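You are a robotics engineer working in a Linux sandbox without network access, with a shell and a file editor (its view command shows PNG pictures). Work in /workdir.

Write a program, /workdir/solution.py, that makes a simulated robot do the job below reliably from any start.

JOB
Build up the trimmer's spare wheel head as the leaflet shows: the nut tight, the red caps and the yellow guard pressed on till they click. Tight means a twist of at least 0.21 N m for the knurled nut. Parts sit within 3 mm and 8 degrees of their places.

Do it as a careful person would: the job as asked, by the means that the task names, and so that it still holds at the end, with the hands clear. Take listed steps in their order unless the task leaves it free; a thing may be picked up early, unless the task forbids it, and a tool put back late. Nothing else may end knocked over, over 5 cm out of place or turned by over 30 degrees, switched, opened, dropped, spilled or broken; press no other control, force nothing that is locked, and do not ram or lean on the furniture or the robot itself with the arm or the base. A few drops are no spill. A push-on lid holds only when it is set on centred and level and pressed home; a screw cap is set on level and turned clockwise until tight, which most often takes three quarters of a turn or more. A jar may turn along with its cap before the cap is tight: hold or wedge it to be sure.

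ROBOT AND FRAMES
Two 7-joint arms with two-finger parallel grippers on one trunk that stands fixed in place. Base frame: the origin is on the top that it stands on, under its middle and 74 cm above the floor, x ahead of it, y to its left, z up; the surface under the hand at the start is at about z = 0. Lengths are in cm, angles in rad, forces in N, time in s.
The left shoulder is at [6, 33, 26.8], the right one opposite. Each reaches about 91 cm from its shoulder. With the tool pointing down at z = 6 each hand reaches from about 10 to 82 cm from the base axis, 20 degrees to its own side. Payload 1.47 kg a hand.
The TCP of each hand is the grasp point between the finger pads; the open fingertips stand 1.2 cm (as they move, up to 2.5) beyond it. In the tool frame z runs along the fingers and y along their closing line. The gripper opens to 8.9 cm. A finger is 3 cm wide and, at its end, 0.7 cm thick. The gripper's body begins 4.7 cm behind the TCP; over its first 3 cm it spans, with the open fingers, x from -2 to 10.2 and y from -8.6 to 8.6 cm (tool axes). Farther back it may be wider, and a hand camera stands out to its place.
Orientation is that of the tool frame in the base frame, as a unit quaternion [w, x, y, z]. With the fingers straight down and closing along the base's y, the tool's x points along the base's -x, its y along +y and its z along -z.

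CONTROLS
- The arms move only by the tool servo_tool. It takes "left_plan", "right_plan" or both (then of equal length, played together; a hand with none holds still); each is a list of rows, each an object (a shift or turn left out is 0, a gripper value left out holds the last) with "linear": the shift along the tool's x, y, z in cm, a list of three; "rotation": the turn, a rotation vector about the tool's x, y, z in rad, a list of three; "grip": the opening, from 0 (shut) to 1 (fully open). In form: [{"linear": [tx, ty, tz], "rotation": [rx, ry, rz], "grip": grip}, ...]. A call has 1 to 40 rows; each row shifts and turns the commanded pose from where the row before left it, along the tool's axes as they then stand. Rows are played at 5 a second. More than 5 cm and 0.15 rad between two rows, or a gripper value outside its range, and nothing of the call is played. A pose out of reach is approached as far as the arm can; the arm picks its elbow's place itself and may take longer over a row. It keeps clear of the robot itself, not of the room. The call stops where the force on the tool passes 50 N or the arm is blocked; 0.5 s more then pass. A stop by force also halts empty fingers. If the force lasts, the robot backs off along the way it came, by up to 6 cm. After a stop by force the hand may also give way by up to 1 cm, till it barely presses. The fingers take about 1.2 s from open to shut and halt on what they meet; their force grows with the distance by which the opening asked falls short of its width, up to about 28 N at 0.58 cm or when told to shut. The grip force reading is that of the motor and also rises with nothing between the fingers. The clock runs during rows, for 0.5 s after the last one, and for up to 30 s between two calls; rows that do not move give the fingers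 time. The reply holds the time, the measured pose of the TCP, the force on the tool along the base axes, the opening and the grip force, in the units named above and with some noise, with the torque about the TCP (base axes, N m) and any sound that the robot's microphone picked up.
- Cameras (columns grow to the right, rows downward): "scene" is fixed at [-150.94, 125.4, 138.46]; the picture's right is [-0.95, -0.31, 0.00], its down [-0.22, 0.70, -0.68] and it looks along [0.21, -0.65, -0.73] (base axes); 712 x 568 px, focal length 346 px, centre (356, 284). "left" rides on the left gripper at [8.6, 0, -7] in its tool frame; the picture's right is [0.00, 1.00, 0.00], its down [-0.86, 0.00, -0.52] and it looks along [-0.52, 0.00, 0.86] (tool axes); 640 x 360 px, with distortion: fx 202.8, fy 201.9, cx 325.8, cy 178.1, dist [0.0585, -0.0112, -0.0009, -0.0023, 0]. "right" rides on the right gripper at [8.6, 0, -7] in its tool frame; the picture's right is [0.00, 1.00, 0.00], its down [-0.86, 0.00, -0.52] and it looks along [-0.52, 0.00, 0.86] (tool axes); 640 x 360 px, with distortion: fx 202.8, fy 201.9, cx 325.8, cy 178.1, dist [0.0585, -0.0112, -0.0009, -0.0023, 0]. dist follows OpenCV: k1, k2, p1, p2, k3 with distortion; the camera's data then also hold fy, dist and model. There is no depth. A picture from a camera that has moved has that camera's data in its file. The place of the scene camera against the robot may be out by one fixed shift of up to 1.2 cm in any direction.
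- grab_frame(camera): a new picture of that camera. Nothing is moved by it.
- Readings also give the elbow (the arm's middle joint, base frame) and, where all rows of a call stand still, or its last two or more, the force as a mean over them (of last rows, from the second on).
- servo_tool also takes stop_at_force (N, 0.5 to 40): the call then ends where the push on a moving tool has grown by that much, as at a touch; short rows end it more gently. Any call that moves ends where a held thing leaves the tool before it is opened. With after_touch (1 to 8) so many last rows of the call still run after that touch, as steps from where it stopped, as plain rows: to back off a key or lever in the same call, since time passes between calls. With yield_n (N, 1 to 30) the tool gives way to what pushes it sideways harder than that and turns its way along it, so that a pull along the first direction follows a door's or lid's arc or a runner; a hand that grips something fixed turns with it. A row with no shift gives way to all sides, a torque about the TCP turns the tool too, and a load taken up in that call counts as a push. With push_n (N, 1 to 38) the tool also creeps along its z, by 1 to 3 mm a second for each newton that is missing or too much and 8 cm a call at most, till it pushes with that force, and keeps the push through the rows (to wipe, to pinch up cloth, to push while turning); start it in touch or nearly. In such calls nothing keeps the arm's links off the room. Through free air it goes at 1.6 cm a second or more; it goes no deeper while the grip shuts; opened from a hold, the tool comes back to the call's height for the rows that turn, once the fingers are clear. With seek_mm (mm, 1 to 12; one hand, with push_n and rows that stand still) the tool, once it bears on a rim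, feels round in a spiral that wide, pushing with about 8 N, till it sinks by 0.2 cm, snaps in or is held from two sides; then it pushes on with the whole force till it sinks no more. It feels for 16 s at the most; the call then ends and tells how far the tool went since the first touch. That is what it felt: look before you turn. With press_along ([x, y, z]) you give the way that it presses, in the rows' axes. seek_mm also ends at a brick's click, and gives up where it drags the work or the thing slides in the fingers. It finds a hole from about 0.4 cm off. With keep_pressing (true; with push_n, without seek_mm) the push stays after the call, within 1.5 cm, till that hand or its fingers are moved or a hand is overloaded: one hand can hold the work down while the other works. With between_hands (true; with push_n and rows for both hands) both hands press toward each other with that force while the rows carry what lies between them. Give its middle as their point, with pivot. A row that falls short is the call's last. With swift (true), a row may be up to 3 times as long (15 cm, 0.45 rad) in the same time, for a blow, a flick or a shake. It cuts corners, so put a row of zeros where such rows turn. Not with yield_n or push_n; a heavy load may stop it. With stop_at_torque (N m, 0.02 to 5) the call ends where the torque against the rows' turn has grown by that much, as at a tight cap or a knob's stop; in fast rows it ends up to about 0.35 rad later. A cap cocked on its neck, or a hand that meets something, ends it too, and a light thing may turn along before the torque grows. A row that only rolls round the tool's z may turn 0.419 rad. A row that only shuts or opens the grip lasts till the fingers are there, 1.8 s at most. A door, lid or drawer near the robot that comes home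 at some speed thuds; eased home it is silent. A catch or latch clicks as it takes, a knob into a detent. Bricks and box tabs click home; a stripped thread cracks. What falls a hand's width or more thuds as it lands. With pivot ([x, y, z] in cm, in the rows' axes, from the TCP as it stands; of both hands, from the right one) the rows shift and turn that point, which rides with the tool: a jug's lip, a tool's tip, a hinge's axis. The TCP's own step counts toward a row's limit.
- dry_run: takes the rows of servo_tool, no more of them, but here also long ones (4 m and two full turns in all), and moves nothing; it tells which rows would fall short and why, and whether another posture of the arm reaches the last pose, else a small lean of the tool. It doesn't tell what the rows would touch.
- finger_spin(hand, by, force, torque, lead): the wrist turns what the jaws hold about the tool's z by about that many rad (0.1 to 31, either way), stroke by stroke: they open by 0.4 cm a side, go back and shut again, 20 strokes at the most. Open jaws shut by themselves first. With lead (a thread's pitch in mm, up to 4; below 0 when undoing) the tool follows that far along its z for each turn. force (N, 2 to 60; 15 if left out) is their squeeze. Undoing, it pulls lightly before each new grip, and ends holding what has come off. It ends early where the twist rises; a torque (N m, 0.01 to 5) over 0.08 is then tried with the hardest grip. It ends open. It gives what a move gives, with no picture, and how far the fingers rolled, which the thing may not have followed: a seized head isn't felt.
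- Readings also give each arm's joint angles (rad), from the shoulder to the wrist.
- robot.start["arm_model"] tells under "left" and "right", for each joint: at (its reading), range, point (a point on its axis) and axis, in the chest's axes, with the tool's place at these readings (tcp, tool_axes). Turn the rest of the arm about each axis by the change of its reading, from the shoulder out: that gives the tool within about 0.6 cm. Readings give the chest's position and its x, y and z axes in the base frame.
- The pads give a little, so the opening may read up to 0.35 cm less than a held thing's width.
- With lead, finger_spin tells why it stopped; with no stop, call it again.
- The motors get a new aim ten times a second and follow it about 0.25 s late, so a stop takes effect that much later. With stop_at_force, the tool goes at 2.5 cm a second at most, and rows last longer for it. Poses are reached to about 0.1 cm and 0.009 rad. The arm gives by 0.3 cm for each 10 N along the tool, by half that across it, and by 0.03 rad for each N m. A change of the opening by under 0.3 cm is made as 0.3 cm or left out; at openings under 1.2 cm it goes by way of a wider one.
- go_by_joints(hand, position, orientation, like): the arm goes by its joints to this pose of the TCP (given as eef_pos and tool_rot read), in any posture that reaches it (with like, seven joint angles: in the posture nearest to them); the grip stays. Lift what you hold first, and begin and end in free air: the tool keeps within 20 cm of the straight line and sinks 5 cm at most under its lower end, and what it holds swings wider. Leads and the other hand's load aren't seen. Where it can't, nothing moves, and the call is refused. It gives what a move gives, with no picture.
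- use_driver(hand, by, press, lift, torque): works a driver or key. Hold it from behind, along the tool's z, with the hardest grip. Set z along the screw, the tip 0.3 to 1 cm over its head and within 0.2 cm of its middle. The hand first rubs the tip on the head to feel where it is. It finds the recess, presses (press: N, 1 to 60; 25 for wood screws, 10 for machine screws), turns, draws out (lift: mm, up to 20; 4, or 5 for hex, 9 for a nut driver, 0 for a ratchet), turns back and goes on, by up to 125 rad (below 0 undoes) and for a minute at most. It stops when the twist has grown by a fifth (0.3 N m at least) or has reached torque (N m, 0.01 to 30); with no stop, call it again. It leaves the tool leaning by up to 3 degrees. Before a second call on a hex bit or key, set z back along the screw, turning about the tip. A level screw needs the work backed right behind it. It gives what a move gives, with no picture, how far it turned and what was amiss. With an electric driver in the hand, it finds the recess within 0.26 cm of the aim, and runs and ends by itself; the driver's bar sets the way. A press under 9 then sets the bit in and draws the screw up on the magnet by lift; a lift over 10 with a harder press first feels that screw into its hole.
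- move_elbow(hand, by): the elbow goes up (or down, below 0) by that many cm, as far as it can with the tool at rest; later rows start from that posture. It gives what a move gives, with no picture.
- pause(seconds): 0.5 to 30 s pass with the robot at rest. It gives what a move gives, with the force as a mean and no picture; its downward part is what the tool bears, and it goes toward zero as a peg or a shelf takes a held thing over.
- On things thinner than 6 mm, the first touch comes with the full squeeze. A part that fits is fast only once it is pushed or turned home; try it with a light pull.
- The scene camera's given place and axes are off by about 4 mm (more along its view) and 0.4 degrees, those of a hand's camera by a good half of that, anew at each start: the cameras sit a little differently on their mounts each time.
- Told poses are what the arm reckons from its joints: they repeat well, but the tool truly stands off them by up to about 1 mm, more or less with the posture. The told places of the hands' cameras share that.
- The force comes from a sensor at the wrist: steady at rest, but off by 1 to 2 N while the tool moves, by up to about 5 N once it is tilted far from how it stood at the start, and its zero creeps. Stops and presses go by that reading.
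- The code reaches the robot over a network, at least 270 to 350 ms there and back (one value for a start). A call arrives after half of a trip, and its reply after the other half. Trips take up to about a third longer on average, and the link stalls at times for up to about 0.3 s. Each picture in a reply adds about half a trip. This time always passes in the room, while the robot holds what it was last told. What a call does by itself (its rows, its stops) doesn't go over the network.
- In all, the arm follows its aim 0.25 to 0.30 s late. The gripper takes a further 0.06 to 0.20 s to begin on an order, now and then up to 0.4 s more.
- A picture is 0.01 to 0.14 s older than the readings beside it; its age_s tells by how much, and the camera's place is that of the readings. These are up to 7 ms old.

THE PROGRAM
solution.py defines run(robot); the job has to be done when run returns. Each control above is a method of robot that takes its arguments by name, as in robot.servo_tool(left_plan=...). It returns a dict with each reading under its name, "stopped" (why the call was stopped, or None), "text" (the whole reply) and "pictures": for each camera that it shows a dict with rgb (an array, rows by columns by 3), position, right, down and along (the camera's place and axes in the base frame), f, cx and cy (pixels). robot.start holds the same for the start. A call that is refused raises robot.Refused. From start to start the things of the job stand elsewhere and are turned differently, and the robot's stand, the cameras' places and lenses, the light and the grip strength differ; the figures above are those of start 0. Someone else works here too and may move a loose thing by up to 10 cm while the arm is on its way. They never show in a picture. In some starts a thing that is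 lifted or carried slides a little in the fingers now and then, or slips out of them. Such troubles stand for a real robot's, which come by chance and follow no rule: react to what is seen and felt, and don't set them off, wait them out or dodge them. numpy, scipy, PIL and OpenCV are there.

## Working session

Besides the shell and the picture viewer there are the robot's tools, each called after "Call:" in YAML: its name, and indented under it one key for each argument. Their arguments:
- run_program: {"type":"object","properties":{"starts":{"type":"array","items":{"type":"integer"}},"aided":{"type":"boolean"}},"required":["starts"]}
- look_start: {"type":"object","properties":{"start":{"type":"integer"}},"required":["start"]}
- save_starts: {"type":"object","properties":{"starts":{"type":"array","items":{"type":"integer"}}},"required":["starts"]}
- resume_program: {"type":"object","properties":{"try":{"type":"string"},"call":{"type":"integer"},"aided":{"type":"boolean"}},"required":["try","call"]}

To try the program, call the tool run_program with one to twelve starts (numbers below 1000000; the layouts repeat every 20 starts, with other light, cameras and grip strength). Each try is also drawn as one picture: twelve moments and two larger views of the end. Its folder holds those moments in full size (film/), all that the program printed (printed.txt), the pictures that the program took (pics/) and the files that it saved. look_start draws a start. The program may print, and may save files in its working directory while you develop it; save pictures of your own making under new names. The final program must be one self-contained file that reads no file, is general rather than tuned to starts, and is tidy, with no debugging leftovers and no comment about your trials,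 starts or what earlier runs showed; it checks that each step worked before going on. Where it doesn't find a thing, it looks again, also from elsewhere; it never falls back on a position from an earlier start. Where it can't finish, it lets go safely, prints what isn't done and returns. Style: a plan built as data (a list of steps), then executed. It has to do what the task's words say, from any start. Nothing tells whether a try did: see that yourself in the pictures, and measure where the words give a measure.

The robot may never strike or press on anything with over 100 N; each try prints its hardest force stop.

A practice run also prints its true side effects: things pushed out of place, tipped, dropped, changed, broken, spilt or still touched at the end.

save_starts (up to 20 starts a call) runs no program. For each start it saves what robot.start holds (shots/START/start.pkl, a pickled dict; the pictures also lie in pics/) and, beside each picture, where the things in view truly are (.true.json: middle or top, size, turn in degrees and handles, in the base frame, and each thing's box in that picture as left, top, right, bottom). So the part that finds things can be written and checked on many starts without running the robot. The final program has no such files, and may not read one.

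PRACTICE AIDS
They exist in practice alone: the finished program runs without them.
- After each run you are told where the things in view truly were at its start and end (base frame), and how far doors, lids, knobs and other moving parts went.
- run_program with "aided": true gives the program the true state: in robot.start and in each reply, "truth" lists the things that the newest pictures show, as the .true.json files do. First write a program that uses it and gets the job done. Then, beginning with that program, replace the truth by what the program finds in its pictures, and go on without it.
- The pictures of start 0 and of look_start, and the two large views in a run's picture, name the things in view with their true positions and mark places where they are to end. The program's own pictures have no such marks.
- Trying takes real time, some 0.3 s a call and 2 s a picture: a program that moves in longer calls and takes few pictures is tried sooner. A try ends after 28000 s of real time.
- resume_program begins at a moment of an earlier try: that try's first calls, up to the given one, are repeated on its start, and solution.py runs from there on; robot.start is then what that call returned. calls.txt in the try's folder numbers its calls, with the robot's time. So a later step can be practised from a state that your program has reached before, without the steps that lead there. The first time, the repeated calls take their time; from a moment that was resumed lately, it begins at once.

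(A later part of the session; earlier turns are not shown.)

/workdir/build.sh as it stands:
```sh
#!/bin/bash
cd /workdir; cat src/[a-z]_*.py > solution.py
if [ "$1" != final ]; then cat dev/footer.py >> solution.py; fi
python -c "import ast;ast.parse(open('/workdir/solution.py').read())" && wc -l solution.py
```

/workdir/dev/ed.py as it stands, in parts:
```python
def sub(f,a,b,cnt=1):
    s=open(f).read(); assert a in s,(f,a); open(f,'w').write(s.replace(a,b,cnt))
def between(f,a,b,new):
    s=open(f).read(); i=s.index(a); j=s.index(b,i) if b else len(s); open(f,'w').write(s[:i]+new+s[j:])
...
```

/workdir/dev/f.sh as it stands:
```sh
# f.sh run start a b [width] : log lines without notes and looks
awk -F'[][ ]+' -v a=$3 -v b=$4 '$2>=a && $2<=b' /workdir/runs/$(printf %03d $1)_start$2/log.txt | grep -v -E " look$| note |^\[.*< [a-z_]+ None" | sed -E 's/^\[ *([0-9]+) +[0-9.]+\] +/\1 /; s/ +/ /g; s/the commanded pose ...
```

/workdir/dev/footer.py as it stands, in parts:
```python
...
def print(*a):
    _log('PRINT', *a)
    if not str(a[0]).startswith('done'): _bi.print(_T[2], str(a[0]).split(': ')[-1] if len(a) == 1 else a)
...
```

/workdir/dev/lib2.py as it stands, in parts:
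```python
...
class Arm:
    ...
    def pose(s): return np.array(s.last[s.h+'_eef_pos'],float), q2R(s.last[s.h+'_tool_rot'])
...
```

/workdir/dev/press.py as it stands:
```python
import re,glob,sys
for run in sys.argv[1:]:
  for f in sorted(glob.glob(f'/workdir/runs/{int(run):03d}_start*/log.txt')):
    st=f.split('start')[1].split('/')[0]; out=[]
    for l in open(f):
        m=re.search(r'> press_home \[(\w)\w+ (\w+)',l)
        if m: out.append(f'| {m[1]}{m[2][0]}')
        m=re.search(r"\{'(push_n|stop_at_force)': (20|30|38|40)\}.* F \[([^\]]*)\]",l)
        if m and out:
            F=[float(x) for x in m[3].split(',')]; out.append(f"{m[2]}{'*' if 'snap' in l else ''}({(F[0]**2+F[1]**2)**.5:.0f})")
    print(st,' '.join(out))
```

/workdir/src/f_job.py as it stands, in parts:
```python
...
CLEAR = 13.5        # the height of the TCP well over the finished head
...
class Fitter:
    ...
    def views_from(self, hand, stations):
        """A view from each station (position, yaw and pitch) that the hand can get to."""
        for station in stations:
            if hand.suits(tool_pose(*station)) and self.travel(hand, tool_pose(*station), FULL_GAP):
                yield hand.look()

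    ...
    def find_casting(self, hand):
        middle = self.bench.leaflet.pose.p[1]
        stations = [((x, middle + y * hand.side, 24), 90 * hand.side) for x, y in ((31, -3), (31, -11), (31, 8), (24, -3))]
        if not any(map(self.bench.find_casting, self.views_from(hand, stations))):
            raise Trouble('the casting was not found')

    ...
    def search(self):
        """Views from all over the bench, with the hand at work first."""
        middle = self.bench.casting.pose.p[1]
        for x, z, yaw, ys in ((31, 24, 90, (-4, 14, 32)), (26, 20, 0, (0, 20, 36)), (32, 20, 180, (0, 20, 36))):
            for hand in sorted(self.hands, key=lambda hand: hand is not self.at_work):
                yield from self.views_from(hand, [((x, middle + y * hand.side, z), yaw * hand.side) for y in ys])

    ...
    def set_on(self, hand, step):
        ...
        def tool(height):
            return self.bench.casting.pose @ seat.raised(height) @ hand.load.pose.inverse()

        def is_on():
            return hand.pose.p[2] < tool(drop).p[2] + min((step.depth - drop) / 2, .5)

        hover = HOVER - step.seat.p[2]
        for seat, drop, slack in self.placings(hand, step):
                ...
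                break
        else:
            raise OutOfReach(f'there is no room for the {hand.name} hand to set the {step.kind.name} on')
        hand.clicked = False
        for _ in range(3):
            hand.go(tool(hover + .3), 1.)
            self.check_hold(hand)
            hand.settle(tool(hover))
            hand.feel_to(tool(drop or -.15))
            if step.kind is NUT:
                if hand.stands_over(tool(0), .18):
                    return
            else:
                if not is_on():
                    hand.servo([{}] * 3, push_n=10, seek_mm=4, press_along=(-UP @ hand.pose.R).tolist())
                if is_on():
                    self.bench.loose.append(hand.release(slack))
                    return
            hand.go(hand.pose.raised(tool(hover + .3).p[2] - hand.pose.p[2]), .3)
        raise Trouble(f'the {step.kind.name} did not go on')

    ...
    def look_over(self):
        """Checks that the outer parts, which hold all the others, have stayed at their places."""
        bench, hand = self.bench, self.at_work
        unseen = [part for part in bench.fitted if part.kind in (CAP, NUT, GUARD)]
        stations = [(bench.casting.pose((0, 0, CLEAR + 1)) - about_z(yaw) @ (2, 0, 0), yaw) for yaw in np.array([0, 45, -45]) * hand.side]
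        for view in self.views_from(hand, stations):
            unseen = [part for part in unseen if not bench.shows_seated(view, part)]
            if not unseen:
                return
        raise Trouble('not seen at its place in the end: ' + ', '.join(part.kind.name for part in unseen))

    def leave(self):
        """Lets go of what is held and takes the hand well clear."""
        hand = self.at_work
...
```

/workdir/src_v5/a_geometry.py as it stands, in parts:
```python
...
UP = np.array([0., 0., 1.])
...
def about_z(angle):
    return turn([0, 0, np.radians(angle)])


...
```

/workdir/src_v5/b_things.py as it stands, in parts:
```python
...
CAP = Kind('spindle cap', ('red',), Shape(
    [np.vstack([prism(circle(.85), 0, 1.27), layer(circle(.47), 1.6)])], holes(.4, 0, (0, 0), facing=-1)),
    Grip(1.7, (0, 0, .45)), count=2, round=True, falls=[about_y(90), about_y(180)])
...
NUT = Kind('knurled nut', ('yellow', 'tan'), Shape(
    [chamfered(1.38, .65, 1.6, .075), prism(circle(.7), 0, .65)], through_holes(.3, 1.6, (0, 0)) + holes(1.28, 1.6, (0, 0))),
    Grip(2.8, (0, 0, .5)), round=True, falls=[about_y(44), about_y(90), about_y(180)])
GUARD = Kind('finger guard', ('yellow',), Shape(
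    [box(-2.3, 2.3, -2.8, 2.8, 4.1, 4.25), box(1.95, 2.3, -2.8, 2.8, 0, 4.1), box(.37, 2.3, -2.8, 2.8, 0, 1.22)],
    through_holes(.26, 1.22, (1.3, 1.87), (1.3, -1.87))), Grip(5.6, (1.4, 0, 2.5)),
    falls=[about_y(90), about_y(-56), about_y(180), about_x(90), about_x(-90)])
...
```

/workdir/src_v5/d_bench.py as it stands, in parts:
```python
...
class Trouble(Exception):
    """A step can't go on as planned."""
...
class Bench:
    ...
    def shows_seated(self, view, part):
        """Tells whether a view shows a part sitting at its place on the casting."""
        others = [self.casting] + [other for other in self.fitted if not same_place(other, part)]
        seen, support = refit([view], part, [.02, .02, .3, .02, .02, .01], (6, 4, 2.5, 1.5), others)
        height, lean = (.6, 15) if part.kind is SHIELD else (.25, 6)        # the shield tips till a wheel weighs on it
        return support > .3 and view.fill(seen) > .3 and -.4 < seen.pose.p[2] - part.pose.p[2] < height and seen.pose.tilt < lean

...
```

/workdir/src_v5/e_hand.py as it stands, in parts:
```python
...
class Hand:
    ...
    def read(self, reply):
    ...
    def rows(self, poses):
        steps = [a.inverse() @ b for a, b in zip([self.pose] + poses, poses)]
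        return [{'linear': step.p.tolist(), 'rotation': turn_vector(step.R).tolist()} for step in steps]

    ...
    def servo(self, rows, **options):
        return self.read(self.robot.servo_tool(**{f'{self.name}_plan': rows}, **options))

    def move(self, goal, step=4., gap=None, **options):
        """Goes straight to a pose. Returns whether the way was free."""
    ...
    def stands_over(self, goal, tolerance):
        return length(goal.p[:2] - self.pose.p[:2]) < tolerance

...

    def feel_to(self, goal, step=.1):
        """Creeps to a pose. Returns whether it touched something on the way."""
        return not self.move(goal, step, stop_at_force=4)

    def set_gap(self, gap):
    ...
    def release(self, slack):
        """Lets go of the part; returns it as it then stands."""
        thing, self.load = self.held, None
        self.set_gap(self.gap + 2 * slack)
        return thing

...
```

View /tmp/a.png

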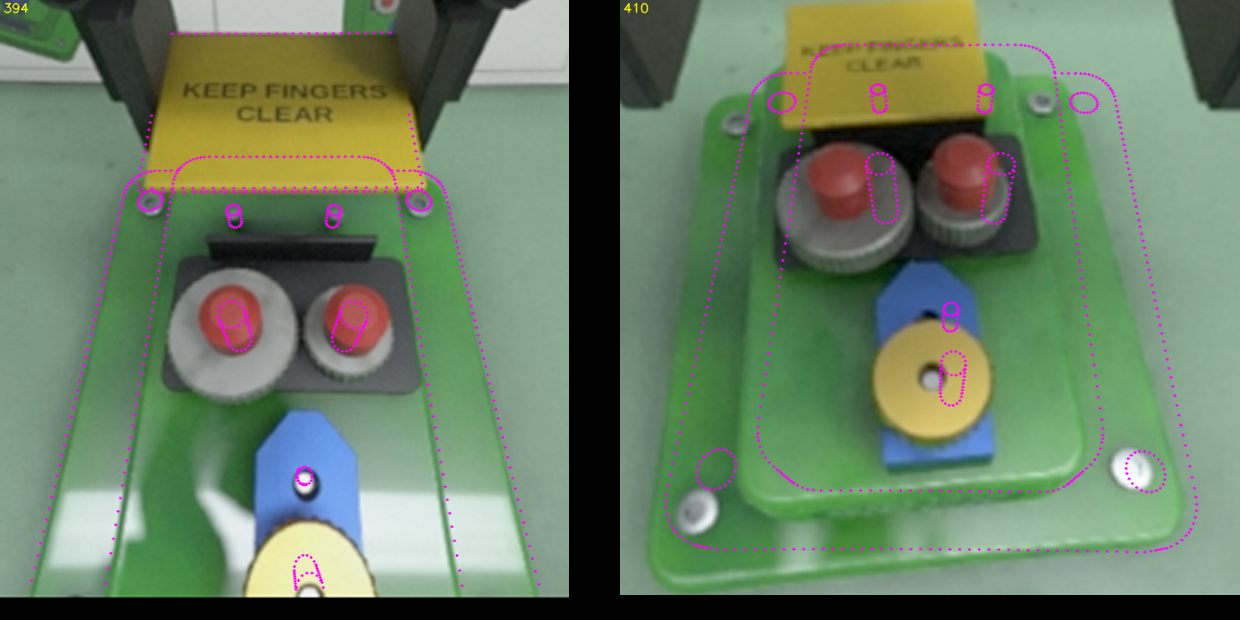

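```bash
cd /workdir && cat > dev/seeks.py <<'E'
import re,glob,sys,collections
tot=collections.Counter(); rows=collections.defaultdict(list)
for run in sys.argv[1:]:
  for f in sorted(glob.glob(f'/workdir/runs/{int(run):03d}_start*/log.txt')):
    st=f.split('start')[1].split('/')[0]; L=open(f).read().split('\n'); kind=None
    for i,l in enumerate(L):
        m=re.search(r'> set_on \[\w+ (\w+ \w+)',l)
        if m: kind=m[1]; tot[kind]+=1
        if 'seek_mm' in l:
            z=lambda s:float(re.search(r'T\(\[\s*\S+\s+\S+\s+([-\d.]+)',s)[1])
            w=re.search(r'first touch: \[([^\]]*)\]',l); w=[float(x) for x in w[1].split(',')] if w else [0,0,0]
            sank=z(L[i-1])-z(l); free=sank+w[2]
            rows[kind].append(f"{st}:{l[1:4].strip()} {'SEATED' if free>.3 else 'rim'} {free:.1f}+{-w[2]:.1f} xy{(w[0]**2+w[1]**2)**.5:.2f}")
for k in tot: print(k,tot[k],'seated',sum('SEATED' in r for r in rows[k]),'rim',sum('rim' in r for r in rows[k]),'|','; '.join(rows[k][:7]))
E
python dev/seeks.py 28 30
```

```text
bush on 49 seated 17 rim 2 | 142:84 SEATED 2.6+0.1 xy0.11; 143:104 SEATED 0.9+0.1 xy0.13; 144:65 SEATED 2.6+0.2 xy0.08; 144:162 SEATED 2.7+0.0 xy0.08; 149:95 SEATED 2.2+0.1 xy0.06; 151:65 SEATED 2.6+0.0 xy0.08; 152:75 SEATED 2.5+0.1 xy0.08
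dust shield 24 seated 1 rim 2 | 155:169 rim 0.0+1.6 xy0.17; 157:120 rim 0.2+1.6 xy0.17; 161:151 SEATED 1.5+0.1 xy0.30
feed wheel 27 seated 2 rim 2 | 145:151 rim 0.0+1.3 xy0.21; 146:218 SEATED 1.0+0.1 xy0.10; 151:171 rim -0.0+1.2 xy0.34; 160:167 SEATED 1.1+0.0 xy0.18
pinch wheel 26 seated 1 rim 0 | 154:247 SEATED 1.1+0.2 xy0.15
red cap 49 seated 10 rim 0 | 146:300 SEATED 0.4+-0.0 xy0.11; 148:225 SEATED 0.4+0.1 xy0.11; 151:269 SEATED 0.5+0.1 xy0.14; 158:287 SEATED 0.7+0.1 xy0.10; 159:205 SEATED 0.5+0.0 xy0.09; 160:217 SEATED 0.5+-0.0 xy0.10; 160:247 SEATED 0.5+-0.0 xy0.12
edge guide 27 seated 3 rim 2 | 142:290 SEATED 0.8+0.0 xy0.09; 143:302 rim 0.0+2.7 xy0.07; 153:270 SEATED 1.0+0.0 xy0.13; 157:279 SEATED 1.1+0.0 xy0.11; 159:271 rim 0.0+2.8 xy0.30
knurled nut 28 seated 0 rim 0 | 
yellow guard 27 seated 5 rim 7 | 142:348 rim 0.0+0.9 xy0.17; 144:459 SEATED 0.4+-0.0 xy0.25; 148:311 SEATED 0.6+-0.0 xy0.16; 151:385 rim 0.0+0.7 xy0.13; 154:392 rim -0.0+0.8 xy0.09; 157:357 rim 0.0+0.8 xy0.11; 159:394 rim 0.0+0.8 xy0.29
```

```bash
cd /workdir && cat > /tmp/e.py <<'E'
exec(open('/workdir/dev/ed.py').read())
sub(H,'''    def feel_to(self, goal, step=.1):
        """Creeps to a pose. Returns whether it touched something on the way."""
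        return not self.move(goal, step, stop_at_force=4)
''','''    def feel_to(self, goal, step=.1, force=4):
        """Creeps to a pose. Returns whether it touched something on the way."""
        return not self.move(goal, step, stop_at_force=force)

    def thread_on(self, goal, height):
        """Creeps down to a pose, past the mouth of a hole or feeling round for it. Returns whether it got under a height."""
        for force in (4, 5, 8):
            self.feel_to(goal, force=force)
            if self.pose.p[2] < height:
                return True
        self.servo([{}] * 3, push_n=10, seek_mm=4, press_along=(-UP @ self.pose.R).tolist())
        return self.pose.p[2] < height
''')
sub(J,'''        def is_on():
            return hand.pose.p[2] < tool(drop).p[2] + min((step.depth - drop) / 2, .5)

''','')
sub(J,'''            hand.feel_to(tool(drop or -.15))
            if step.kind is NUT:
                if hand.stands_over(tool(0), .18):
                    return
            else:
                if not is_on():
                    hand.servo([{}] * 3, push_n=10, seek_mm=4, press_along=(-UP @ hand.pose.R).tolist())
                if is_on():
                    self.bench.loose.append(hand.release(slack))
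                    return
''','''            if step.kind is NUT:
                hand.feel_to(tool(-.15))
                if hand.stands_over(tool(0), .18):
                    return
            elif hand.thread_on(tool(drop or -.15), tool(drop).p[2] + min((step.depth - drop) / 2, .5)):
                self.bench.loose.append(hand.release(slack))
                return
''')
between(J,"        bench, hand = self.bench, self.at_work\n        unseen","        raise Trouble('not seen at its place in the end",'''        bench, hand = self.bench, self.at_work
        for again in (False, True):
            if again:
                self.find_casting(hand)
            unseen = [part for part in bench.fitted if part.kind in (CAP, NUT, GUARD)]
            over, yaws = bench.casting.pose((0, 0, CLEAR + 1)), np.array([0, 45, -45]) * hand.side
            for view in self.views_from(hand, [(over - about_z(yaw) @ (2, 0, 0), yaw) for yaw in yaws]):
                unseen = [part for part in unseen if not bench.shows_seated(view, part)]
                if not unseen:
                    return
''')
E
cat dev/ed.py; python /tmp/e.py && ./build.sh && diff -r src src_v5 | head -90; sed -i 's/\\}\.\* F/[^}]*\\}.* F/' dev/press.py; python dev/press.py 30
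```

```text
def sub(f,a,b,cnt=1):
    s=open(f).read(); assert a in s,(f,a); open(f,'w').write(s.replace(a,b,cnt))
def between(f,a,b,new):
    s=open(f).read(); i=s.index(a); j=s.index(b,i) if b else len(s); open(f,'w').write(s[:i]+new+s[j:])
G,B,V,D,H,J=['/workdir/src/'+n+'.py' for n in 'a_geometry b_things c_vision d_bench e_hand f_job'.split()]
1771 solution.py
diff -r src/e_hand.py src_v5/e_hand.py
188c188
<     def feel_to(self, goal, step=.1, force=4):
---
>     def feel_to(self, goal, step=.1):
190,199c190
<         return not self.move(goal, step, stop_at_force=force)
< 
<     def thread_on(self, goal, height):
<         """Creeps down to a pose, past the mouth of a hole or feeling round for it. Returns whether it got under a height."""
<         for force in (4, 5, 8):
<             self.feel_to(goal, force=force)
<             if self.pose.p[2] < height:
<                 return True
<         self.servo([{}] * 3, push_n=10, seek_mm=4, press_along=(-UP @ self.pose.R).tolist())
<         return self.pose.p[2] < height
---
>         return not self.move(goal, step, stop_at_force=4)
diff -r src/f_job.py src_v5/f_job.py
388a389,391
>         def is_on():
>             return hand.pose.p[2] < tool(drop).p[2] + min((step.depth - drop) / 2, .5)
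> 
399a403
>             hand.feel_to(tool(drop or -.15))
401d404
<                 hand.feel_to(tool(-.15))
404,406c407,412
<             elif hand.thread_on(tool(drop or -.15), tool(drop).p[2] + min((step.depth - drop) / 2, .5)):
<                 self.bench.loose.append(hand.release(slack))
<                 return
---
>             else:
>                 if not is_on():
>                     hand.servo([{}] * 3, push_n=10, seek_mm=4, press_along=(-UP @ hand.pose.R).tolist())
>                 if is_on():
>                     self.bench.loose.append(hand.release(slack))
>                     return
419c425
<         """Presses on the part with the shut fingertips, ever harder, till it clicks. Giving way sideways keeps the push straight."""
---
>         """Presses on the part with the shut fingertips, ever harder, till it clicks."""
428c434
<                     hand.servo([{}] * 5, push_n=force, yield_n=2)
---
>                     hand.servo([{}] * 5, push_n=force)
467c473
<             except (Trouble, self.robot.Refused) as trouble:
---
>             except Trouble as trouble:
477,485c483,488
<         for again in (False, True):
<             if again:
<                 self.find_casting(hand)
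<             unseen = [part for part in bench.fitted if part.kind in (CAP, NUT, GUARD)]
<             over, yaws = bench.casting.pose((0, 0, CLEAR + 1)), np.array([0, 45, -45]) * hand.side
<             for view in self.views_from(hand, [(over - about_z(yaw) @ (2, 0, 0), yaw) for yaw in yaws]):
<                 unseen = [part for part in unseen if not bench.shows_seated(view, part)]
<                 if not unseen:
<                     return
---
>         unseen = [part for part in bench.fitted if part.kind in (CAP, NUT, GUARD)]
>         stations = [(bench.casting.pose((0, 0, CLEAR + 1)) - about_z(yaw) @ (2, 0, 0), yaw) for yaw in np.array([0, 45, -45]) * hand.side]
>         for view in self.views_from(hand, stations):
>             unseen = [part for part in unseen if not bench.shows_seated(view, part)]
>             if not unseen:
>                 return
154 | rr 20(1) 30*(3) | lr 20*(3) | ly 20(2) 30(2) 38*(2)
155 | rr 20*(3) | lr 20(2) 30*(2) | ly 20*(1)
156 | rr 20*(3) | lr 20*(3) | ly 20(2) 30*(4)
157 | lr 20*(3) | rr 20(3) 30*(3) | ly 20(2) 30*(1)
158 | lr | rr 20*(1) | ly 20*(1)
159 | lr 20(0) 30*(2) | rr 20(2) 30*(3) | ly 20(2) 30*(1)
160 | lr 20*(2) | rr 20*(3) | ly 20(2) 30*(3)
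161 | rr 20*(2) | lr | ly 20*(2)
162 | rr 20(2) 30*(2) | lr 20*(3) | ly 20(3) 30*(3)
163 | rr 20(4) 30*(1) | lr 20(3) 30*(2) | ly 20(2) 30*(2)
164 | lr 20(1) 30*(1) | rr 20*(1) | ly
165 | rr 20(2) 30*(1) | lr 20*(5) | ly 20(3) 30*(2)
```

Call:
run_program:
  starts: [166,167,168,169,170,171,172,173,174,175,176,177]

```text
start 166: the program ran to its end; ended at 827 s after 410 calls; force stops 0; side effects: none; picture: runs/031_start166/film.png
truly, at the start (base frame, cm): flanged bush middle [34.7, -18.0, 1.9], turned 31.0 degrees; dust shield middle [37.6, 31.2, 2.6], turned -95.0 degrees; spare feed wheel middle [28.1, -14.8, 1.5], turned -165.0 degrees; spare pinch wheel middle [30.6, -25.8, 1.5], turned 102.0 degrees; edge guide middle [26.1, 34.5, 1.7], turned 129.0 degrees; spindle cap middle [26.5, -19.7, 1.7], turned 148.0 degrees; spindle cap middle [27.3, 40.3, 1.7], turned 110.0 degrees; knurled nut middle [25.6, -27.0, 1.7], turned -111.0 degrees; finger guard middle [34.5, 41.0, 3.1], turned 24.0 degrees; head casting middle [33.0, 7.0, 3.7], turned -90.0 degrees; wheel head leaflet middle [57.9, 8.2, 13.3], turned -87.0 degrees; wheel board middle [29.0, -21.0, 0.5], turned -88.0 degrees; guard board middle [32.2, 36.1, 0.8], turned -95.0 degrees
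truly, at the end (base frame, cm): dust shield middle [33.7, 6.8, 6.0], turned -90.0 degrees; spare feed wheel middle [33.0, 8.5, 5.9], turned 62.0 degrees; spare pinch wheel middle [32.9, 5.0, 5.9], turned -62.0 degrees; edge guide middle [28.3, 6.4, 5.4], turned -90.0 degrees; spindle cap middle [33.0, 5.0, 7.4], turned 162.0 degrees; spindle cap middle [33.0, 8.5, 7.4], turned 110.0 degrees; knurled nut middle [27.2, 6.4, 7.0], turned -119.0 degrees; finger guard middle [36.2, 7.0, 6.8], turned -90.0 degrees; head casting middle [33.0, 7.0, 3.7], turned -90.0 degrees; wheel head leaflet middle [57.9, 8.2, 13.3], turned -87.0 degrees; wheel board middle [29.0, -21.0, 0.5], turned -88.0 degrees; guard board middle [32.2, 36.1, 0.8], turned -95.0 degrees
334 the knurled nut slipped out of the fingers
end at call 410 time 826.8 cpu 48

start 167: the program ran to its end; ended at 727 s after 336 calls; force stops 0; side effects: none; picture: runs/031_start167/film.png
truly, at the start (base frame, cm): flanged bush middle [33.6, -18.9, 1.9], turned -109.0 degrees; dust shield middle [37.7, 31.0, 2.6], turned -90.0 degrees; spare feed wheel middle [29.8, -26.3, 1.5], turned 163.0 degrees; spare pinch wheel middle [28.5, -20.6, 1.5], turned -55.0 degrees; edge guide middle [25.9, 41.5, 1.7], turned 0.0 degrees; spindle cap middle [38.5, -19.8, 1.7], turned 107.0 degrees; spindle cap middle [31.7, 33.5, 1.7], turned -120.0 degrees; knurled nut middle [37.9, -26.2, 1.7], turned -3.0 degrees; finger guard middle [36.7, 41.7, 3.1], turned -90.0 degrees; wheel head leaflet middle [59.6, 8.1, 13.3], turned -89.0 degrees; wheel board middle [33.5, -24.5, 0.5], turned -105.0 degrees; head casting middle [33.0, 7.0, 3.7], turned -90.0 degrees; guard board middle [32.0, 35.5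, 0.8], turned -90.0 degrees
truly, at the end (base frame, cm): dust shield middle [33.7, 6.8, 6.0], turned -90.0 degrees; spare feed wheel middle [33.0, 8.5, 5.9], turned 73.0 degrees; spare pinch wheel middle [33.0, 5.0, 5.9], turned 3.0 degrees; edge guide middle [28.3, 6.4, 5.4], turned -90.0 degrees; spindle cap middle [33.0, 5.0, 7.4], turned 108.0 degrees; spindle cap middle [33.0, 8.5, 7.4], turned -150.0 degrees; knurled nut middle [27.2, 6.4, 7.0], turned -11.0 degrees; finger guard middle [36.2, 7.0, 6.8], turned -90.0 degrees; head casting middle [33.0, 7.0, 3.7], turned -90.0 degrees; wheel head leaflet middle [59.6, 8.1, 13.3], turned -89.0 degrees; wheel board middle [33.5, -24.5, 0.5], turned -105.0 degrees; guard board middle [32.0, 35.5, 0.8], turned -90.0 degrees
end at call 336 time 726.6 cpu 45

start 168: the program ran to its end; ended at 750 s after 375 calls; force stops 0; side effects: none; picture: runs/031_start168/film.png
truly, at the start (base frame, cm): flanged bush middle [30.2, 24.4, 1.9], turned 12.0 degrees; flanged bush middle [36.4, -26.7, 1.9], turned -11.0 degrees; dust shield middle [37.3, 29.3, 2.6], turned -103.0 degrees; spare feed wheel middle [38.8, -20.9, 1.5], turned 20.0 degrees; spare pinch wheel middle [31.0, -27.3, 1.5], turned 180.0 degrees; edge guide middle [25.4, 33.1, 1.7], turned -15.0 degrees; spindle cap middle [33.3, -15.8, 1.7], turned -64.0 degrees; spindle cap middle [27.7, 42.3, 1.7], turned -103.0 degrees; knurled nut middle [28.3, -16.6, 1.7], turned -90.0 degrees; finger guard middle [33.0, 39.0, 3.1], turned -109.0 degrees; wheel board middle [33.5, -20.8, 0.5], turned -84.0 degrees; wheel head leaflet middle [59.6, 2.1, 13.3], turned -90.0 degrees; head casting middle [33.0, 7.0, 3.7], turned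 -90.0 degrees; guard board middle [32.7, 35.0, 0.8], turned -103.0 degrees
truly, at the end (base frame, cm): dust shield middle [33.7, 6.8, 6.0], turned -91.0 degrees; spare feed wheel middle [33.0, 8.5, 5.9], turned -86.0 degrees; spare pinch wheel middle [33.0, 5.1, 5.9], turned -106.0 degrees; edge guide middle [28.4, 6.5, 5.4], turned -90.0 degrees; spindle cap middle [33.0, 5.0, 7.4], turned -13.0 degrees; spindle cap middle [33.0, 8.5, 7.4], turned -134.0 degrees; knurled nut middle [27.2, 6.4, 7.0], turned -90.0 degrees; finger guard middle [36.2, 7.0, 6.8], turned -90.0 degrees; head casting middle [33.0, 7.0, 3.7], turned -90.0 degrees; wheel head leaflet middle [59.6, 2.1, 13.3], turned -90.0 degrees; wheel board middle [33.5, -20.8, 0.5], turned -84.0 degrees; guard board middle [32.7, 35.0, 0.8], turned -103.0 degrees
164 the pinch wheel was not between the fingers
282 the edge guide slipped out of the fingers
end at call 375 time 749.6 cpu 40

start 169: the program ran to its end; ended at 741 s after 342 calls; force stops 0; side effects: none; picture: runs/031_start169/film.png
truly, at the start (base frame, cm): flanged bush middle [38.6, -31.3, 1.9], turned -169.0 degrees; dust shield middle [29.5, 31.6, 1.9], turned -135.0 degrees; spare feed wheel middle [32.1, -38.3, 1.5], turned 45.0 degrees; edge guide middle [26.3, 19.1, 1.7], turned -115.0 degrees; spindle cap middle [34.1, -26.5, 1.7], turned 34.0 degrees; spindle cap middle [32.7, 24.1, 1.7], turned -62.0 degrees; knurled nut middle [38.4, -35.9, 1.7], turned -87.0 degrees; finger guard middle [37.8, 30.0, 3.1], turned -94.0 degrees; wheel head leaflet middle [57.7, -7.4, 13.3], turned -87.0 degrees; head casting middle [33.0, -3.0, 3.7], turned -90.0 degrees; guard board middle [32.7, 24.1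, 0.8], turned -94.0 degrees; wheel board middle [33.0, -31.5, 0.5], turned -93.0 degrees
truly, at the end (base frame, cm): dust shield middle [33.7, -3.2, 6.0], turned -89.0 degrees; spare feed wheel middle [32.9, -1.5, 5.9], turned -28.0 degrees; spare pinch wheel middle [33.0, -5.0, 5.9], turned 178.0 degrees; edge guide middle [28.4, -3.6, 5.4], turned -90.0 degrees; spindle cap middle [33.0, -1.5, 7.4], turned 82.0 degrees; spindle cap middle [33.0, -5.0, 7.4], turned -77.0 degrees; knurled nut middle [27.2, -3.6, 7.0], turned -67.0 degrees; finger guard middle [36.2, -3.0, 6.8], turned -90.0 degrees; head casting middle [33.0, -3.0, 3.7], turned -90.0 degrees; wheel board middle [33.0, -31.5, 0.5], turned -93.0 degrees; wheel head leaflet middle [57.7, -7.4, 13.3], turned -87.0 degrees; guard board middle [32.7, 24.1, 0.8], turned -94.0 degrees
48 no flanged bush was where it had been seen
end at call 342 time 741.2 cpu 50

start 170: the program ran to its end; ended at 765 s after 366 calls; force stops 0; side effects: none; picture: runs/031_start170/film.png
truly, at the start (base frame, cm): flanged bush middle [29.9, -33.2, 1.9], turned -101.0 degrees; dust shield middle [32.9, 28.0, 2.6], turned -86.0 degrees; spare feed wheel middle [20.5, -24.9, 1.5], turned -153.0 degrees; spare pinch wheel middle [27.5, -24.6, 1.5], turned 165.0 degrees; edge guide middle [22.3, 28.0, 1.7], turned -123.0 degrees; knurled nut middle [26.1, -29.9, 1.7], turned -139.0 degrees; finger guard middle [31.7, 36.7, 3.1], turned -90.0 degrees; wheel head leaflet middle [53.0, 1.4, 13.3], turned -86.0 degrees; head casting middle [28.0, 2.0, 3.7], turned -90.0 degrees; guard board middle [27.0, 30.5, 0.8], turned -90.0 degrees; wheel board middle [25.3, -25.6, 0.5], turned -101.0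 degrees
truly, at the end (base frame, cm): dust shield middle [28.8, 1.8, 6.0], turned -90.0 degrees; spare feed wheel middle [28.0, 3.5, 5.9], turned -114.0 degrees; spare pinch wheel middle [28.0, 0.1, 5.9], turned 51.0 degrees; edge guide middle [23.4, 1.4, 5.4], turned -90.0 degrees; spindle cap middle [28.0, 0.0, 7.4], turned -19.0 degrees; spindle cap middle [28.0, 3.5, 7.4], turned 93.0 degrees; knurled nut middle [22.2, 1.4, 7.0], turned -139.0 degrees; finger guard middle [31.2, 2.0, 6.8], turned -90.0 degrees; head casting middle [28.0, 2.0, 3.7], turned -90.0 degrees; wheel head leaflet middle [53.0, 1.4, 13.3], turned -86.0 degrees; wheel board middle [25.3, -25.6, 0.5], turned -101.0 degrees; guard board middle [27.0, 30.5, 0.8], turned -90.0 degrees
end at call 366 time 764.4 cpu 46

start 171: the program ran to its end; ended at 892 s after 435 calls; force stops 0; side effects: none; picture: runs/031_start171/film.png
truly, at the start (base frame, cm): flanged bush middle [34.2, 14.1, 1.0], turned 26.0 degrees; flanged bush middle [28.4, -28.3, 1.9], turned 90.0 degrees; dust shield middle [31.5, 26.8, 2.6], turned -93.0 degrees; spare feed wheel middle [22.5, -32.5, 1.5], turned -90.0 degrees; spare pinch wheel middle [33.3, -25.8, 1.5], turned -178.0 degrees; edge guide middle [24.4, 33.4, 1.7], turned 18.0 degrees; spindle cap middle [20.5, -19.5, 1.7], turned -90.0 degrees; spindle cap middle [19.2, 34.9, 1.7], turned -116.0 degrees; knurled nut middle [21.2, -26.3, 1.7], turned 162.0 degrees; finger guard middle [30.6, 37.3, 3.1], turned 85.0 degrees; wheel head leaflet middle [53.0, 4.2, 13.3], turned -84.0 degrees; head casting middle [28.0, 2.0, 3.7], turned -90.0 degrees; wheel board middle [27.0, -26.5, 0.5], turned -90.0 degrees; guard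 board middle [26.0, 31.7, 0.8], turned -93.0 degrees
truly, at the end (base frame, cm): dust shield middle [28.7, 1.8, 6.0], turned -89.0 degrees; spare feed wheel middle [27.9, 3.5, 5.9], turned -175.0 degrees; spare pinch wheel middle [28.1, 0.0, 5.9], turned -116.0 degrees; edge guide middle [23.4, 1.5, 5.4], turned -90.0 degrees; spindle cap middle [28.0, 3.5, 7.4], turned -104.0 degrees; spindle cap middle [28.0, 0.0, 7.4], turned -175.0 degrees; knurled nut middle [22.2, 1.4, 7.0], turned -64.0 degrees; finger guard middle [31.2, 2.0, 6.8], turned -90.0 degrees; head casting middle [28.0, 2.0, 3.7], turned -90.0 degrees; wheel head leaflet middle [53.0, 4.2, 13.3], turned -84.0 degrees; wheel board middle [27.0, -26.5, 0.5], turned -90.0 degrees; guard board middle [26.0, 31.7, 0.8], turned -93.0 degrees
59 the flanged bush slipped out of the fingers
248 the right hand has no way out
399 the finger guard slipped out of the fingers
end at call 435 time 891.8 cpu 54

start 172: the program ran to its end; ended at 759 s after 365 calls; force stops 0; side effects: none; picture: runs/031_start172/film.png
truly, at the start (base frame, cm): flanged bush middle [24.4, 21.9, 1.9], turned 135.0 degrees; flanged bush middle [36.5, -25.0, 1.9], turned -13.0 degrees; dust shield middle [37.7, 23.6, 2.6], turned -95.0 degrees; spare feed wheel middle [29.6, -32.5, 1.5], turned 157.0 degrees; spare pinch wheel middle [31.4, -22.7, 1.5], turned 75.0 degrees; edge guide middle [26.4, 27.6, 1.7], turned -95.0 degrees; spindle cap middle [31.3, -26.9, 1.7], turned 50.0 degrees; spindle cap middle [32.2, 24.5, 1.7], turned -44.0 degrees; knurled nut middle [26.0, -22.4, 1.7], turned 103.0 degrees; finger guard middle [32.8, 33.6, 3.1], turned 54.0 degrees; wheel head leaflet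 middle [58.0, 1.8, 13.3], turned -93.0 degrees; head casting middle [33.0, 2.0, 3.7], turned -90.0 degrees; guard board middle [32.3, 28.6, 0.8], turned -95.0 degrees; wheel board middle [31.1, -25.7, 0.5], turned -101.0 degrees
truly, at the end (base frame, cm): dust shield middle [33.7, 1.7, 6.0], turned -90.0 degrees; spare feed wheel middle [33.0, 3.5, 5.9], turned 83.0 degrees; spare pinch wheel middle [33.0, 0.0, 5.9], turned 163.0 degrees; edge guide middle [28.4, 1.4, 5.4], turned -90.0 degrees; spindle cap middle [33.0, 0.0, 7.4], turned 59.0 degrees; spindle cap middle [33.0, 3.5, 7.4], turned -42.0 degrees; knurled nut middle [27.2, 1.4, 7.0], turned 89.0 degrees; finger guard middle [36.2, 2.0, 6.8], turned -90.0 degrees; head casting middle [33.0, 2.0, 3.7], turned -90.0 degrees; wheel head leaflet middle [58.0, 1.8, 13.3], turned -93.0 degrees; wheel board middle [31.1, -25.7, 0.5], turned -101.0 degrees; guard board middle [32.3, 28.6, 0.8], turned -95.0 degrees
63 the right hand can't hold its place
end at call 365 time 758.4 cpu 46

start 173: the program ran to its end; ended at 787 s after 356 calls; force stops 0; side effects: none; picture: runs/031_start173/film.png
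truly, at the start (base frame, cm): flanged bush middle [33.4, 9.8, 1.0], turned 147.0 degrees; flanged bush middle [30.3, -37.1, 1.9], turned -64.0 degrees; dust shield middle [32.7, 21.0, 2.6], turned -90.0 degrees; spare feed wheel middle [22.0, -37.1, 1.5], turned 49.0 degrees; spare pinch wheel middle [31.0, -25.6, 1.5], turned -72.0 degrees; edge guide middle [23.3, 20.6, 1.7], turned -60.0 degrees; knurled nut middle [32.4, -30.9, 1.7], turned -86.0 degrees; finger guard middle [28.7, 31.1, 3.1], turned 123.0 degrees; wheel head leaflet middle [52.7, -8.4, 13.3], turned -90.0 degrees; head casting middle [28.0, -3.0, 3.7], turned -90.0 degrees; guard board middle [27.0, 25.5, 0.8], turned -90.0 degrees; wheel board middle [27.6, -33.0, 0.5], turned -72.0 degrees
truly, at the end (base frame, cm): dust shield middle [28.7, -3.3, 6.0], turned -90.0 degrees; spare feed wheel middle [27.9, -1.6, 5.9], turned -28.0 degrees; spare pinch wheel middle [28.0, -5.0, 5.9], turned 120.0 degrees; edge guide middle [23.3, -3.6, 5.4], turned -90.0 degrees; spindle cap middle [28.0, -1.5, 7.4], turned -109.0 degrees; spindle cap middle [28.0, -5.0, 7.4], turned 180.0 degrees; knurled nut middle [22.2, -3.6, 7.0], turned -96.0 degrees; finger guard middle [31.2, -3.0, 6.8], turned -90.0 degrees; head casting middle [28.0, -3.0, 3.7], turned -90.0 degrees; wheel board middle [27.6, -33.0, 0.5], turned -72.0 degrees; wheel head leaflet middle [52.7, -8.4, 13.3], turned -90.0 degrees; guard board middle [27.0, 25.5, 0.8], turned -90.0 degrees
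end at call 356 time 787.0 cpu 47

start 174: the program ran to its end; ended at 1171 s after 586 calls; force stops 0; side effects: none; picture: runs/031_start174/film.png
truly, at the start (base frame, cm): flanged bush middle [38.6, -36.7, 1.9], turned -85.0 degrees; dust shield middle [34.5, 21.3, 2.4], turned 5.0 degrees; spare feed wheel middle [31.0, -37.7, 1.5], turned -32.0 degrees; spare pinch wheel middle [36.2, -25.6, 1.5], turned -159.0 degrees; edge guide middle [25.3, 20.3, 1.7], turned -85.0 degrees; finger guard middle [35.8, 27.8, 3.1], turned 88.0 degrees; wheel head leaflet middle [58.3, -4.4, 13.3], turned -89.0 degrees; guard board middle [31.0, 22.3, 0.8], turned -85.0 degrees; head casting middle [33.0, -3.0, 3.7], turned -90.0 degrees; wheel board middle [32.1, -30.7, 0.5], turned -85.0 degrees; press plate board middle [47.0, -31.0, -17.2], turned -90.0 degrees
truly, at the end (base frame, cm): dust shield middle [33.7, -3.2, 6.0], turned -90.0 degrees; spare feed wheel middle [33.0, -1.5, 5.9], turned -110.0 degrees; spare pinch wheel middle [33.0, -4.9, 5.9], turned 47.0 degrees; edge guide middle [28.3, -3.6, 5.4], turned -90.0 degrees; spindle cap middle [33.0, -5.0, 7.4], turned -9.0 degrees; spindle cap middle [33.0, -1.5, 7.4], turned 29.0 degrees; knurled nut middle [27.2, -3.6, 7.0], turned 151.0 degrees; finger guard middle [36.2, -3.0, 6.8], turned -90.0 degrees; head casting middle [33.0, -3.0, 3.7], turned -90.0 degrees; wheel board middle [32.1, -30.7, 0.5], turned -85.0 degrees; wheel head leaflet middle [58.3, -4.4, 13.3], turned -89.0 degrees; guard board middle [31.0, 22.3, 0.8], turned -85.0 degrees
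137 no dust shield was where it had been seen
211 no dust shield was where it had been seen
293 no knurled nut was where it had been seen
457 the spindle cap was not between the fingers
end at call 586 time 1170.3 cpu 123

start 175: the program ran to its end; ended at 856 s after 404 calls; force stops 0; side effects: none; picture: runs/031_start175/film.png
truly, at the start (base frame, cm): flanged bush middle [45.9, 9.5, 1.0], turned 13.0 degrees; flanged bush middle [26.0, -28.8, 1.9], turned -45.0 degrees; dust shield middle [37.8, 24.2, 2.4], turned 13.0 degrees; spare feed wheel middle [33.6, -37.1, 1.5], turned -174.0 degrees; spare pinch wheel middle [38.8, -28.3, 1.5], turned -117.0 degrees; edge guide middle [29.4, 24.4, 1.7], turned 67.0 degrees; spindle cap middle [35.9, -31.9, 1.7], turned 24.0 degrees; spindle cap middle [31.2, 31.4, 1.7], turned 65.0 degrees; knurled nut middle [31.7, -26.6, 1.7], turned 11.0 degrees; finger guard middle [37.2, 31.5, 3.1], turned -83.0 degrees; head casting middle [33.0, -3.0, 3.7], turned -90.0 degrees; wheel head leaflet middle [58.3, -4.8, 13.3], turned -90.0 degrees; wheel board middle [31.2, -31.2, 0.5], turned -117.0 degrees; guard board middle [33.3, 24.7, 0.8], turned -83.0 degrees
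truly, at the end (base frame, cm): dust shield middle [33.7, -3.2, 6.0], turned -90.0 degrees; spare feed wheel middle [33.0, -1.5, 5.9], turned -173.0 degrees; spare pinch wheel middle [33.0, -4.9, 5.9], turned -87.0 degrees; edge guide middle [28.4, -3.6, 5.4], turned -90.0 degrees; spindle cap middle [33.0, -1.5, 7.4], turned 136.0 degrees; spindle cap middle [33.0, -5.0, 7.4], turned 51.0 degrees; knurled nut middle [27.2, -3.6, 7.0], turned -4.0 degrees; finger guard middle [36.2, -3.0, 6.8], turned -90.0 degrees; head casting middle [33.0, -3.0, 3.7], turned -90.0 degrees; wheel board middle [31.2, -31.2, 0.5], turned -117.0 degrees; wheel head leaflet middle [58.3, -4.8, 13.3], turned -90.0 degrees; guard board middle [33.3, 24.7, 0.8], turned -83.0 degrees
193 the feed wheel slipped out of the fingers
end at call 404 time 855.8 cpu 76

start 176: the program ran to its end; ended at 734 s after 357 calls; force stops 0; side effects: none; picture: runs/031_start176/film.png
truly, at the start (base frame, cm): flanged bush middle [31.5, 14.3, 0.8], turned 12.0 degrees; flanged bush middle [29.8, -26.2, 1.9], turned 125.0 degrees; dust shield middle [32.1, 23.6, 2.6], turned -93.0 degrees; spare feed wheel middle [26.6, -32.9, 1.5], turned -83.0 degrees; spare pinch wheel middle [33.1, -20.9, 1.5], turned 92.0 degrees; edge guide middle [20.7, 27.2, 1.7], turned -93.0 degrees; spindle cap middle [23.1, -20.3, 1.7], turned -83.0 degrees; spindle cap middle [25.5, 30.9, 1.7], turned -139.0 degrees; knurled nut middle [28.0, -21.0, 1.7], turned -179.0 degrees; finger guard middle [31.6, 34.3, 3.1], turned -93.0 degrees; wheel board middle [30.4, -26.4, 0.5], turned -83.0 degrees; wheel head leaflet middle [54.2, -2.4, 13.3], turned -89.0 degrees; head casting middle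 [28.0, 2.0, 3.7], turned -90.0 degrees; guard board middle [26.6, 28.4, 0.8], turned -93.0 degrees
truly, at the end (base frame, cm): dust shield middle [28.7, 1.8, 6.0], turned -90.0 degrees; spare feed wheel middle [27.9, 3.5, 5.9], turned 97.0 degrees; spare pinch wheel middle [28.0, 0.0, 5.9], turned 149.0 degrees; edge guide middle [23.3, 1.5, 5.4], turned -90.0 degrees; spindle cap middle [28.0, 3.5, 7.4], turned 7.0 degrees; spindle cap middle [28.0, 0.0, 7.4], turned 117.0 degrees; knurled nut middle [22.2, 1.4, 7.0], turned 167.0 degrees; finger guard middle [31.2, 2.0, 6.8], turned -90.0 degrees; head casting middle [28.0, 2.0, 3.7], turned -90.0 degrees; wheel board middle [30.4, -26.4, 0.5], turned -83.0 degrees; wheel head leaflet middle [54.2, -2.4, 13.3], turned -89.0 degrees; guard board middle [26.6, 28.4, 0.8], turned -93.0 degrees
end at call 357 time 733.8 cpu 42

start 177: the program ran to its end; ended at 776 s after 360 calls; force stops 0; side effects: none; picture: runs/031_start177/film.png
truly, at the start (base frame, cm): flanged bush middle [18.1, 15.9, 1.0], turned 175.0 degrees; flanged bush middle [38.5, -20.9, 1.9], turned 78.0 degrees; dust shield middle [37.7, 31.0, 2.6], turned -90.0 degrees; spare feed wheel middle [38.5, -27.6, 1.5], turned 179.0 degrees; spare pinch wheel middle [25.8, -19.6, 1.5], turned 45.0 degrees; edge guide middle [26.1, 34.1, 1.7], turned -90.0 degrees; spindle cap middle [25.5, -14.5, 1.7], turned -90.0 degrees; spindle cap middle [32.2, 31.4, 1.7], turned -153.0 degrees; knurled nut middle [32.3, -26.1, 1.7], turned -14.0 degrees; finger guard middle [33.1, 39.9, 3.1], turned -89.0 degrees; wheel board middle [32.0, -21.5, 0.5], turned -90.0 degrees; wheel head leaflet middle [58.4, 3.5, 13.3],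 turned -93.0 degrees; head casting middle [33.0, 7.0, 3.7], turned -90.0 degrees; guard board middle [32.0, 35.6, 0.8], turned -90.0 degrees
truly, at the end (base frame, cm): dust shield middle [33.7, 6.9, 6.0], turned -90.0 degrees; spare feed wheel middle [33.0, 8.5, 5.9], turned 60.0 degrees; spare pinch wheel middle [32.9, 5.1, 5.9], turned 169.0 degrees; edge guide middle [28.3, 6.4, 5.4], turned -90.0 degrees; spindle cap middle [33.0, 8.5, 7.4], turned 0.0 degrees; spindle cap middle [33.0, 5.0, 7.4], turned -152.0 degrees; knurled nut middle [27.2, 6.4, 7.0], turned -38.0 degrees; finger guard middle [36.2, 7.0, 6.8], turned -90.0 degrees; head casting middle [33.0, 7.0, 3.7], turned -90.0 degrees; wheel head leaflet middle [58.4, 3.5, 13.3], turned -93.0 degrees; wheel board middle [32.0, -21.5, 0.5], turned -90.0 degrees; guard board middle [32.0, 35.6, 0.8], turned -90.0 degrees
169 the pinch wheel slipped out of the fingers
end at call 360 time 775.5 cpu 39
```

```bash
cd /workdir; python dev/seeks.py 31 | cut -c1-230; python dev/press.py 31 | tr '\n' ';'; echo; bash dev/f.sh 31 171 236 256 170
```

```text
bush on 26 seated 1 rim 0 | 171:85 SEATED 2.2+0.0 xy0.09
dust shield 12 seated 0 rim 0 | 
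feed wheel 13 seated 0 rim 0 | 
pinch wheel 13 seated 0 rim 0 | 
red cap 24 seated 1 rim 0 | 175:305 SEATED 0.4+-0.0 xy0.15
edge guide 13 seated 0 rim 0 | 
knurled nut 12 seated 0 rim 0 | 
yellow guard 13 seated 0 rim 0 | 
166 | lr 20*(3) | rr 20*(3) | ly 20(4) 30*(3);167 | lr 20*(3) | rr 20*(4) | ly 20(3) 30*(1);168 | lr 20(3) 30*(2) | rr 20*(3) | ly 20(2) 30*(3);169 | rr 20*(3) | lr 20*(3) | ly 20*(2);170 | lr 20(3) 30*(2) | rr 20(3) 30*(3) | ly 20(3) 30*(1);171 | rr 20*(4) | rr 20*(2) | ly 20(1) 30*(1);172 | lr 20*(3) | rr 20*(2) | ly 20(2) 30*(2);173 | rr 20*(3) | lr 20*(3) | ly 20(2) 30*(1);174 | lr 20(3) 30*(1) | rr 20*(1) | ly 20(3) 30*(1);175 | rr 20*(4) | lr 20*(3) | ly 20(3) 30*(2);176 | rr 20*(3) | lr 20(1) 30*(0) | ly 20(2) 30*(1);177 | rr 20(2) 30*(2) | lr 20*(3) | ly 20(3) 30*(1);
237 r servo 1 T([ 29.09 -48.01 28.03] y-89.8 l[0. 0.2]) F [-0.1, 0.3, -0.7] gap 0.0 j [ 0.9 -1.3 -0.8 -1.2] 
238 r servo 19 T([21. 33.63 27.86] y-36.3 l[-0.5 15.1]) F [0.3, 0.4, -0.7] gap 0.0 j [ 1.5 0.8 -0.5 -1.4] 
239 r servo 5 T([20.99 33.68 9.27] y-35.6 l[ 0.4 14.9]) F [-0.8, 0.0, -1.0] gap 0.0 j [ 1.6 0.9 -0.5 -1.6] 
240 r servo 1 T([20.92 33.66 9.3 ] y-35.6 l[ 0.4 14.9]) F [-0.2, 0.3, -0.8] gap 8.88 j [ 1.6 0.9 -0.5 -1.6] 
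243 r servo 1 T([20.97 33.56 11.33] y-35.7 l[ 0.4 14.9]) F [-0.2, 0.3, -1.0] gap 8.88 j [ 1.6 0.8 -0.5 -1.6] 
244 r servo 14 T([ 31.89 -23.97 11.58] y-94.2 l[ 0.2 14.7]) F [-0.3, 0.1, -0.9] gap 8.88 j [ 0.9 -0.8 -0.8 -1. ] 
245 r servo 28 T([ 31.87 -24. 11.35] y85.7 l[ 0.2 -15.2]) F [0.2, 0.7, -0.3] gap 8.88 j [ 0.3 -0.6 -0.2 1.6] 
246 r servo 14 T([20.83 33.59 11.17] y144.0 l[ 0. -14.6]) F [0.8, 0.2, -0.5] gap 8.88 j [1.1 0.8 0.3 1.9] 
247 r servo 1 T([20.77 33.6 9.47] y144.2 l[ 0.1 -14.9]) F [-0.5, 0.3, -0.9] gap 8.88 j [1.1 0.8 0.3 1.9] 
248 < inspect [<spindle cap [19.252 34.898 0.926] y-0.7 t0.0 s0.80> [v241 v248]] cpu1.4 
248 > make_room [<spindle cap [19.195 34.794 0.9 ] y-1.4 t0.0 s0.85>]
248 > inspect [left <edge guide [24.454 33.449 0.9 ] y107.6 t0.0 s0.84>]
248 PRINT red cap pressed on the right spindle: the right hand has no way out
248 > empty_hand []
249 r servo 4 T([20.78 33.57 13.4 ] y144.0 l[ 0.1 -14.9]) F [-0.1, 0.2, -1.0] gap 8.88 j [1.1 0.8 0.3 1.9] 
249 > inspect [left <spindle cap [19.252 34.898 0.926] y-0.7 t0.0 s0.80>]
251 r servo 19 T([ 28.91 -47.95 23.63] y-89.7 l[-0.1 0.7]) F [-0.1, 0.2, -0.3] gap 8.88 j [ 0.5 -1.1 -0.8 -1.5] 
252 r servo 1 T([ 29.17 -48.1 24.14] y-90.2 l[ 0. -0.5]) F [0.3, 0.0, -1.0] gap 8.88 j [ 0.5 -1.1 -0.8 -1.5] 
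254 l servo 1 T([28.96 47.93 27.97] y89.7 l[-0.2 -0.1]) F [0.3, 0.0, -0.3] gap 8.88 j [ 0.2 -0.9 -0.6 -1.7] 
255 l servo 10 T([20.87 36.09 28.06] y36.3 l[-0. 15.]) F [0.4, 0.2, 0.1] gap 8.88 j [ 0.5 -1.1 -0.5 -2.2] 
256 l servo 5 T([20.96 36.17 9.42] y35.8 l[-0.2 15.2]) F [0.1, 0.0, 0.0] gap 8.88 j [ 0.4 -1.1 -0.9 -2.3] 
```

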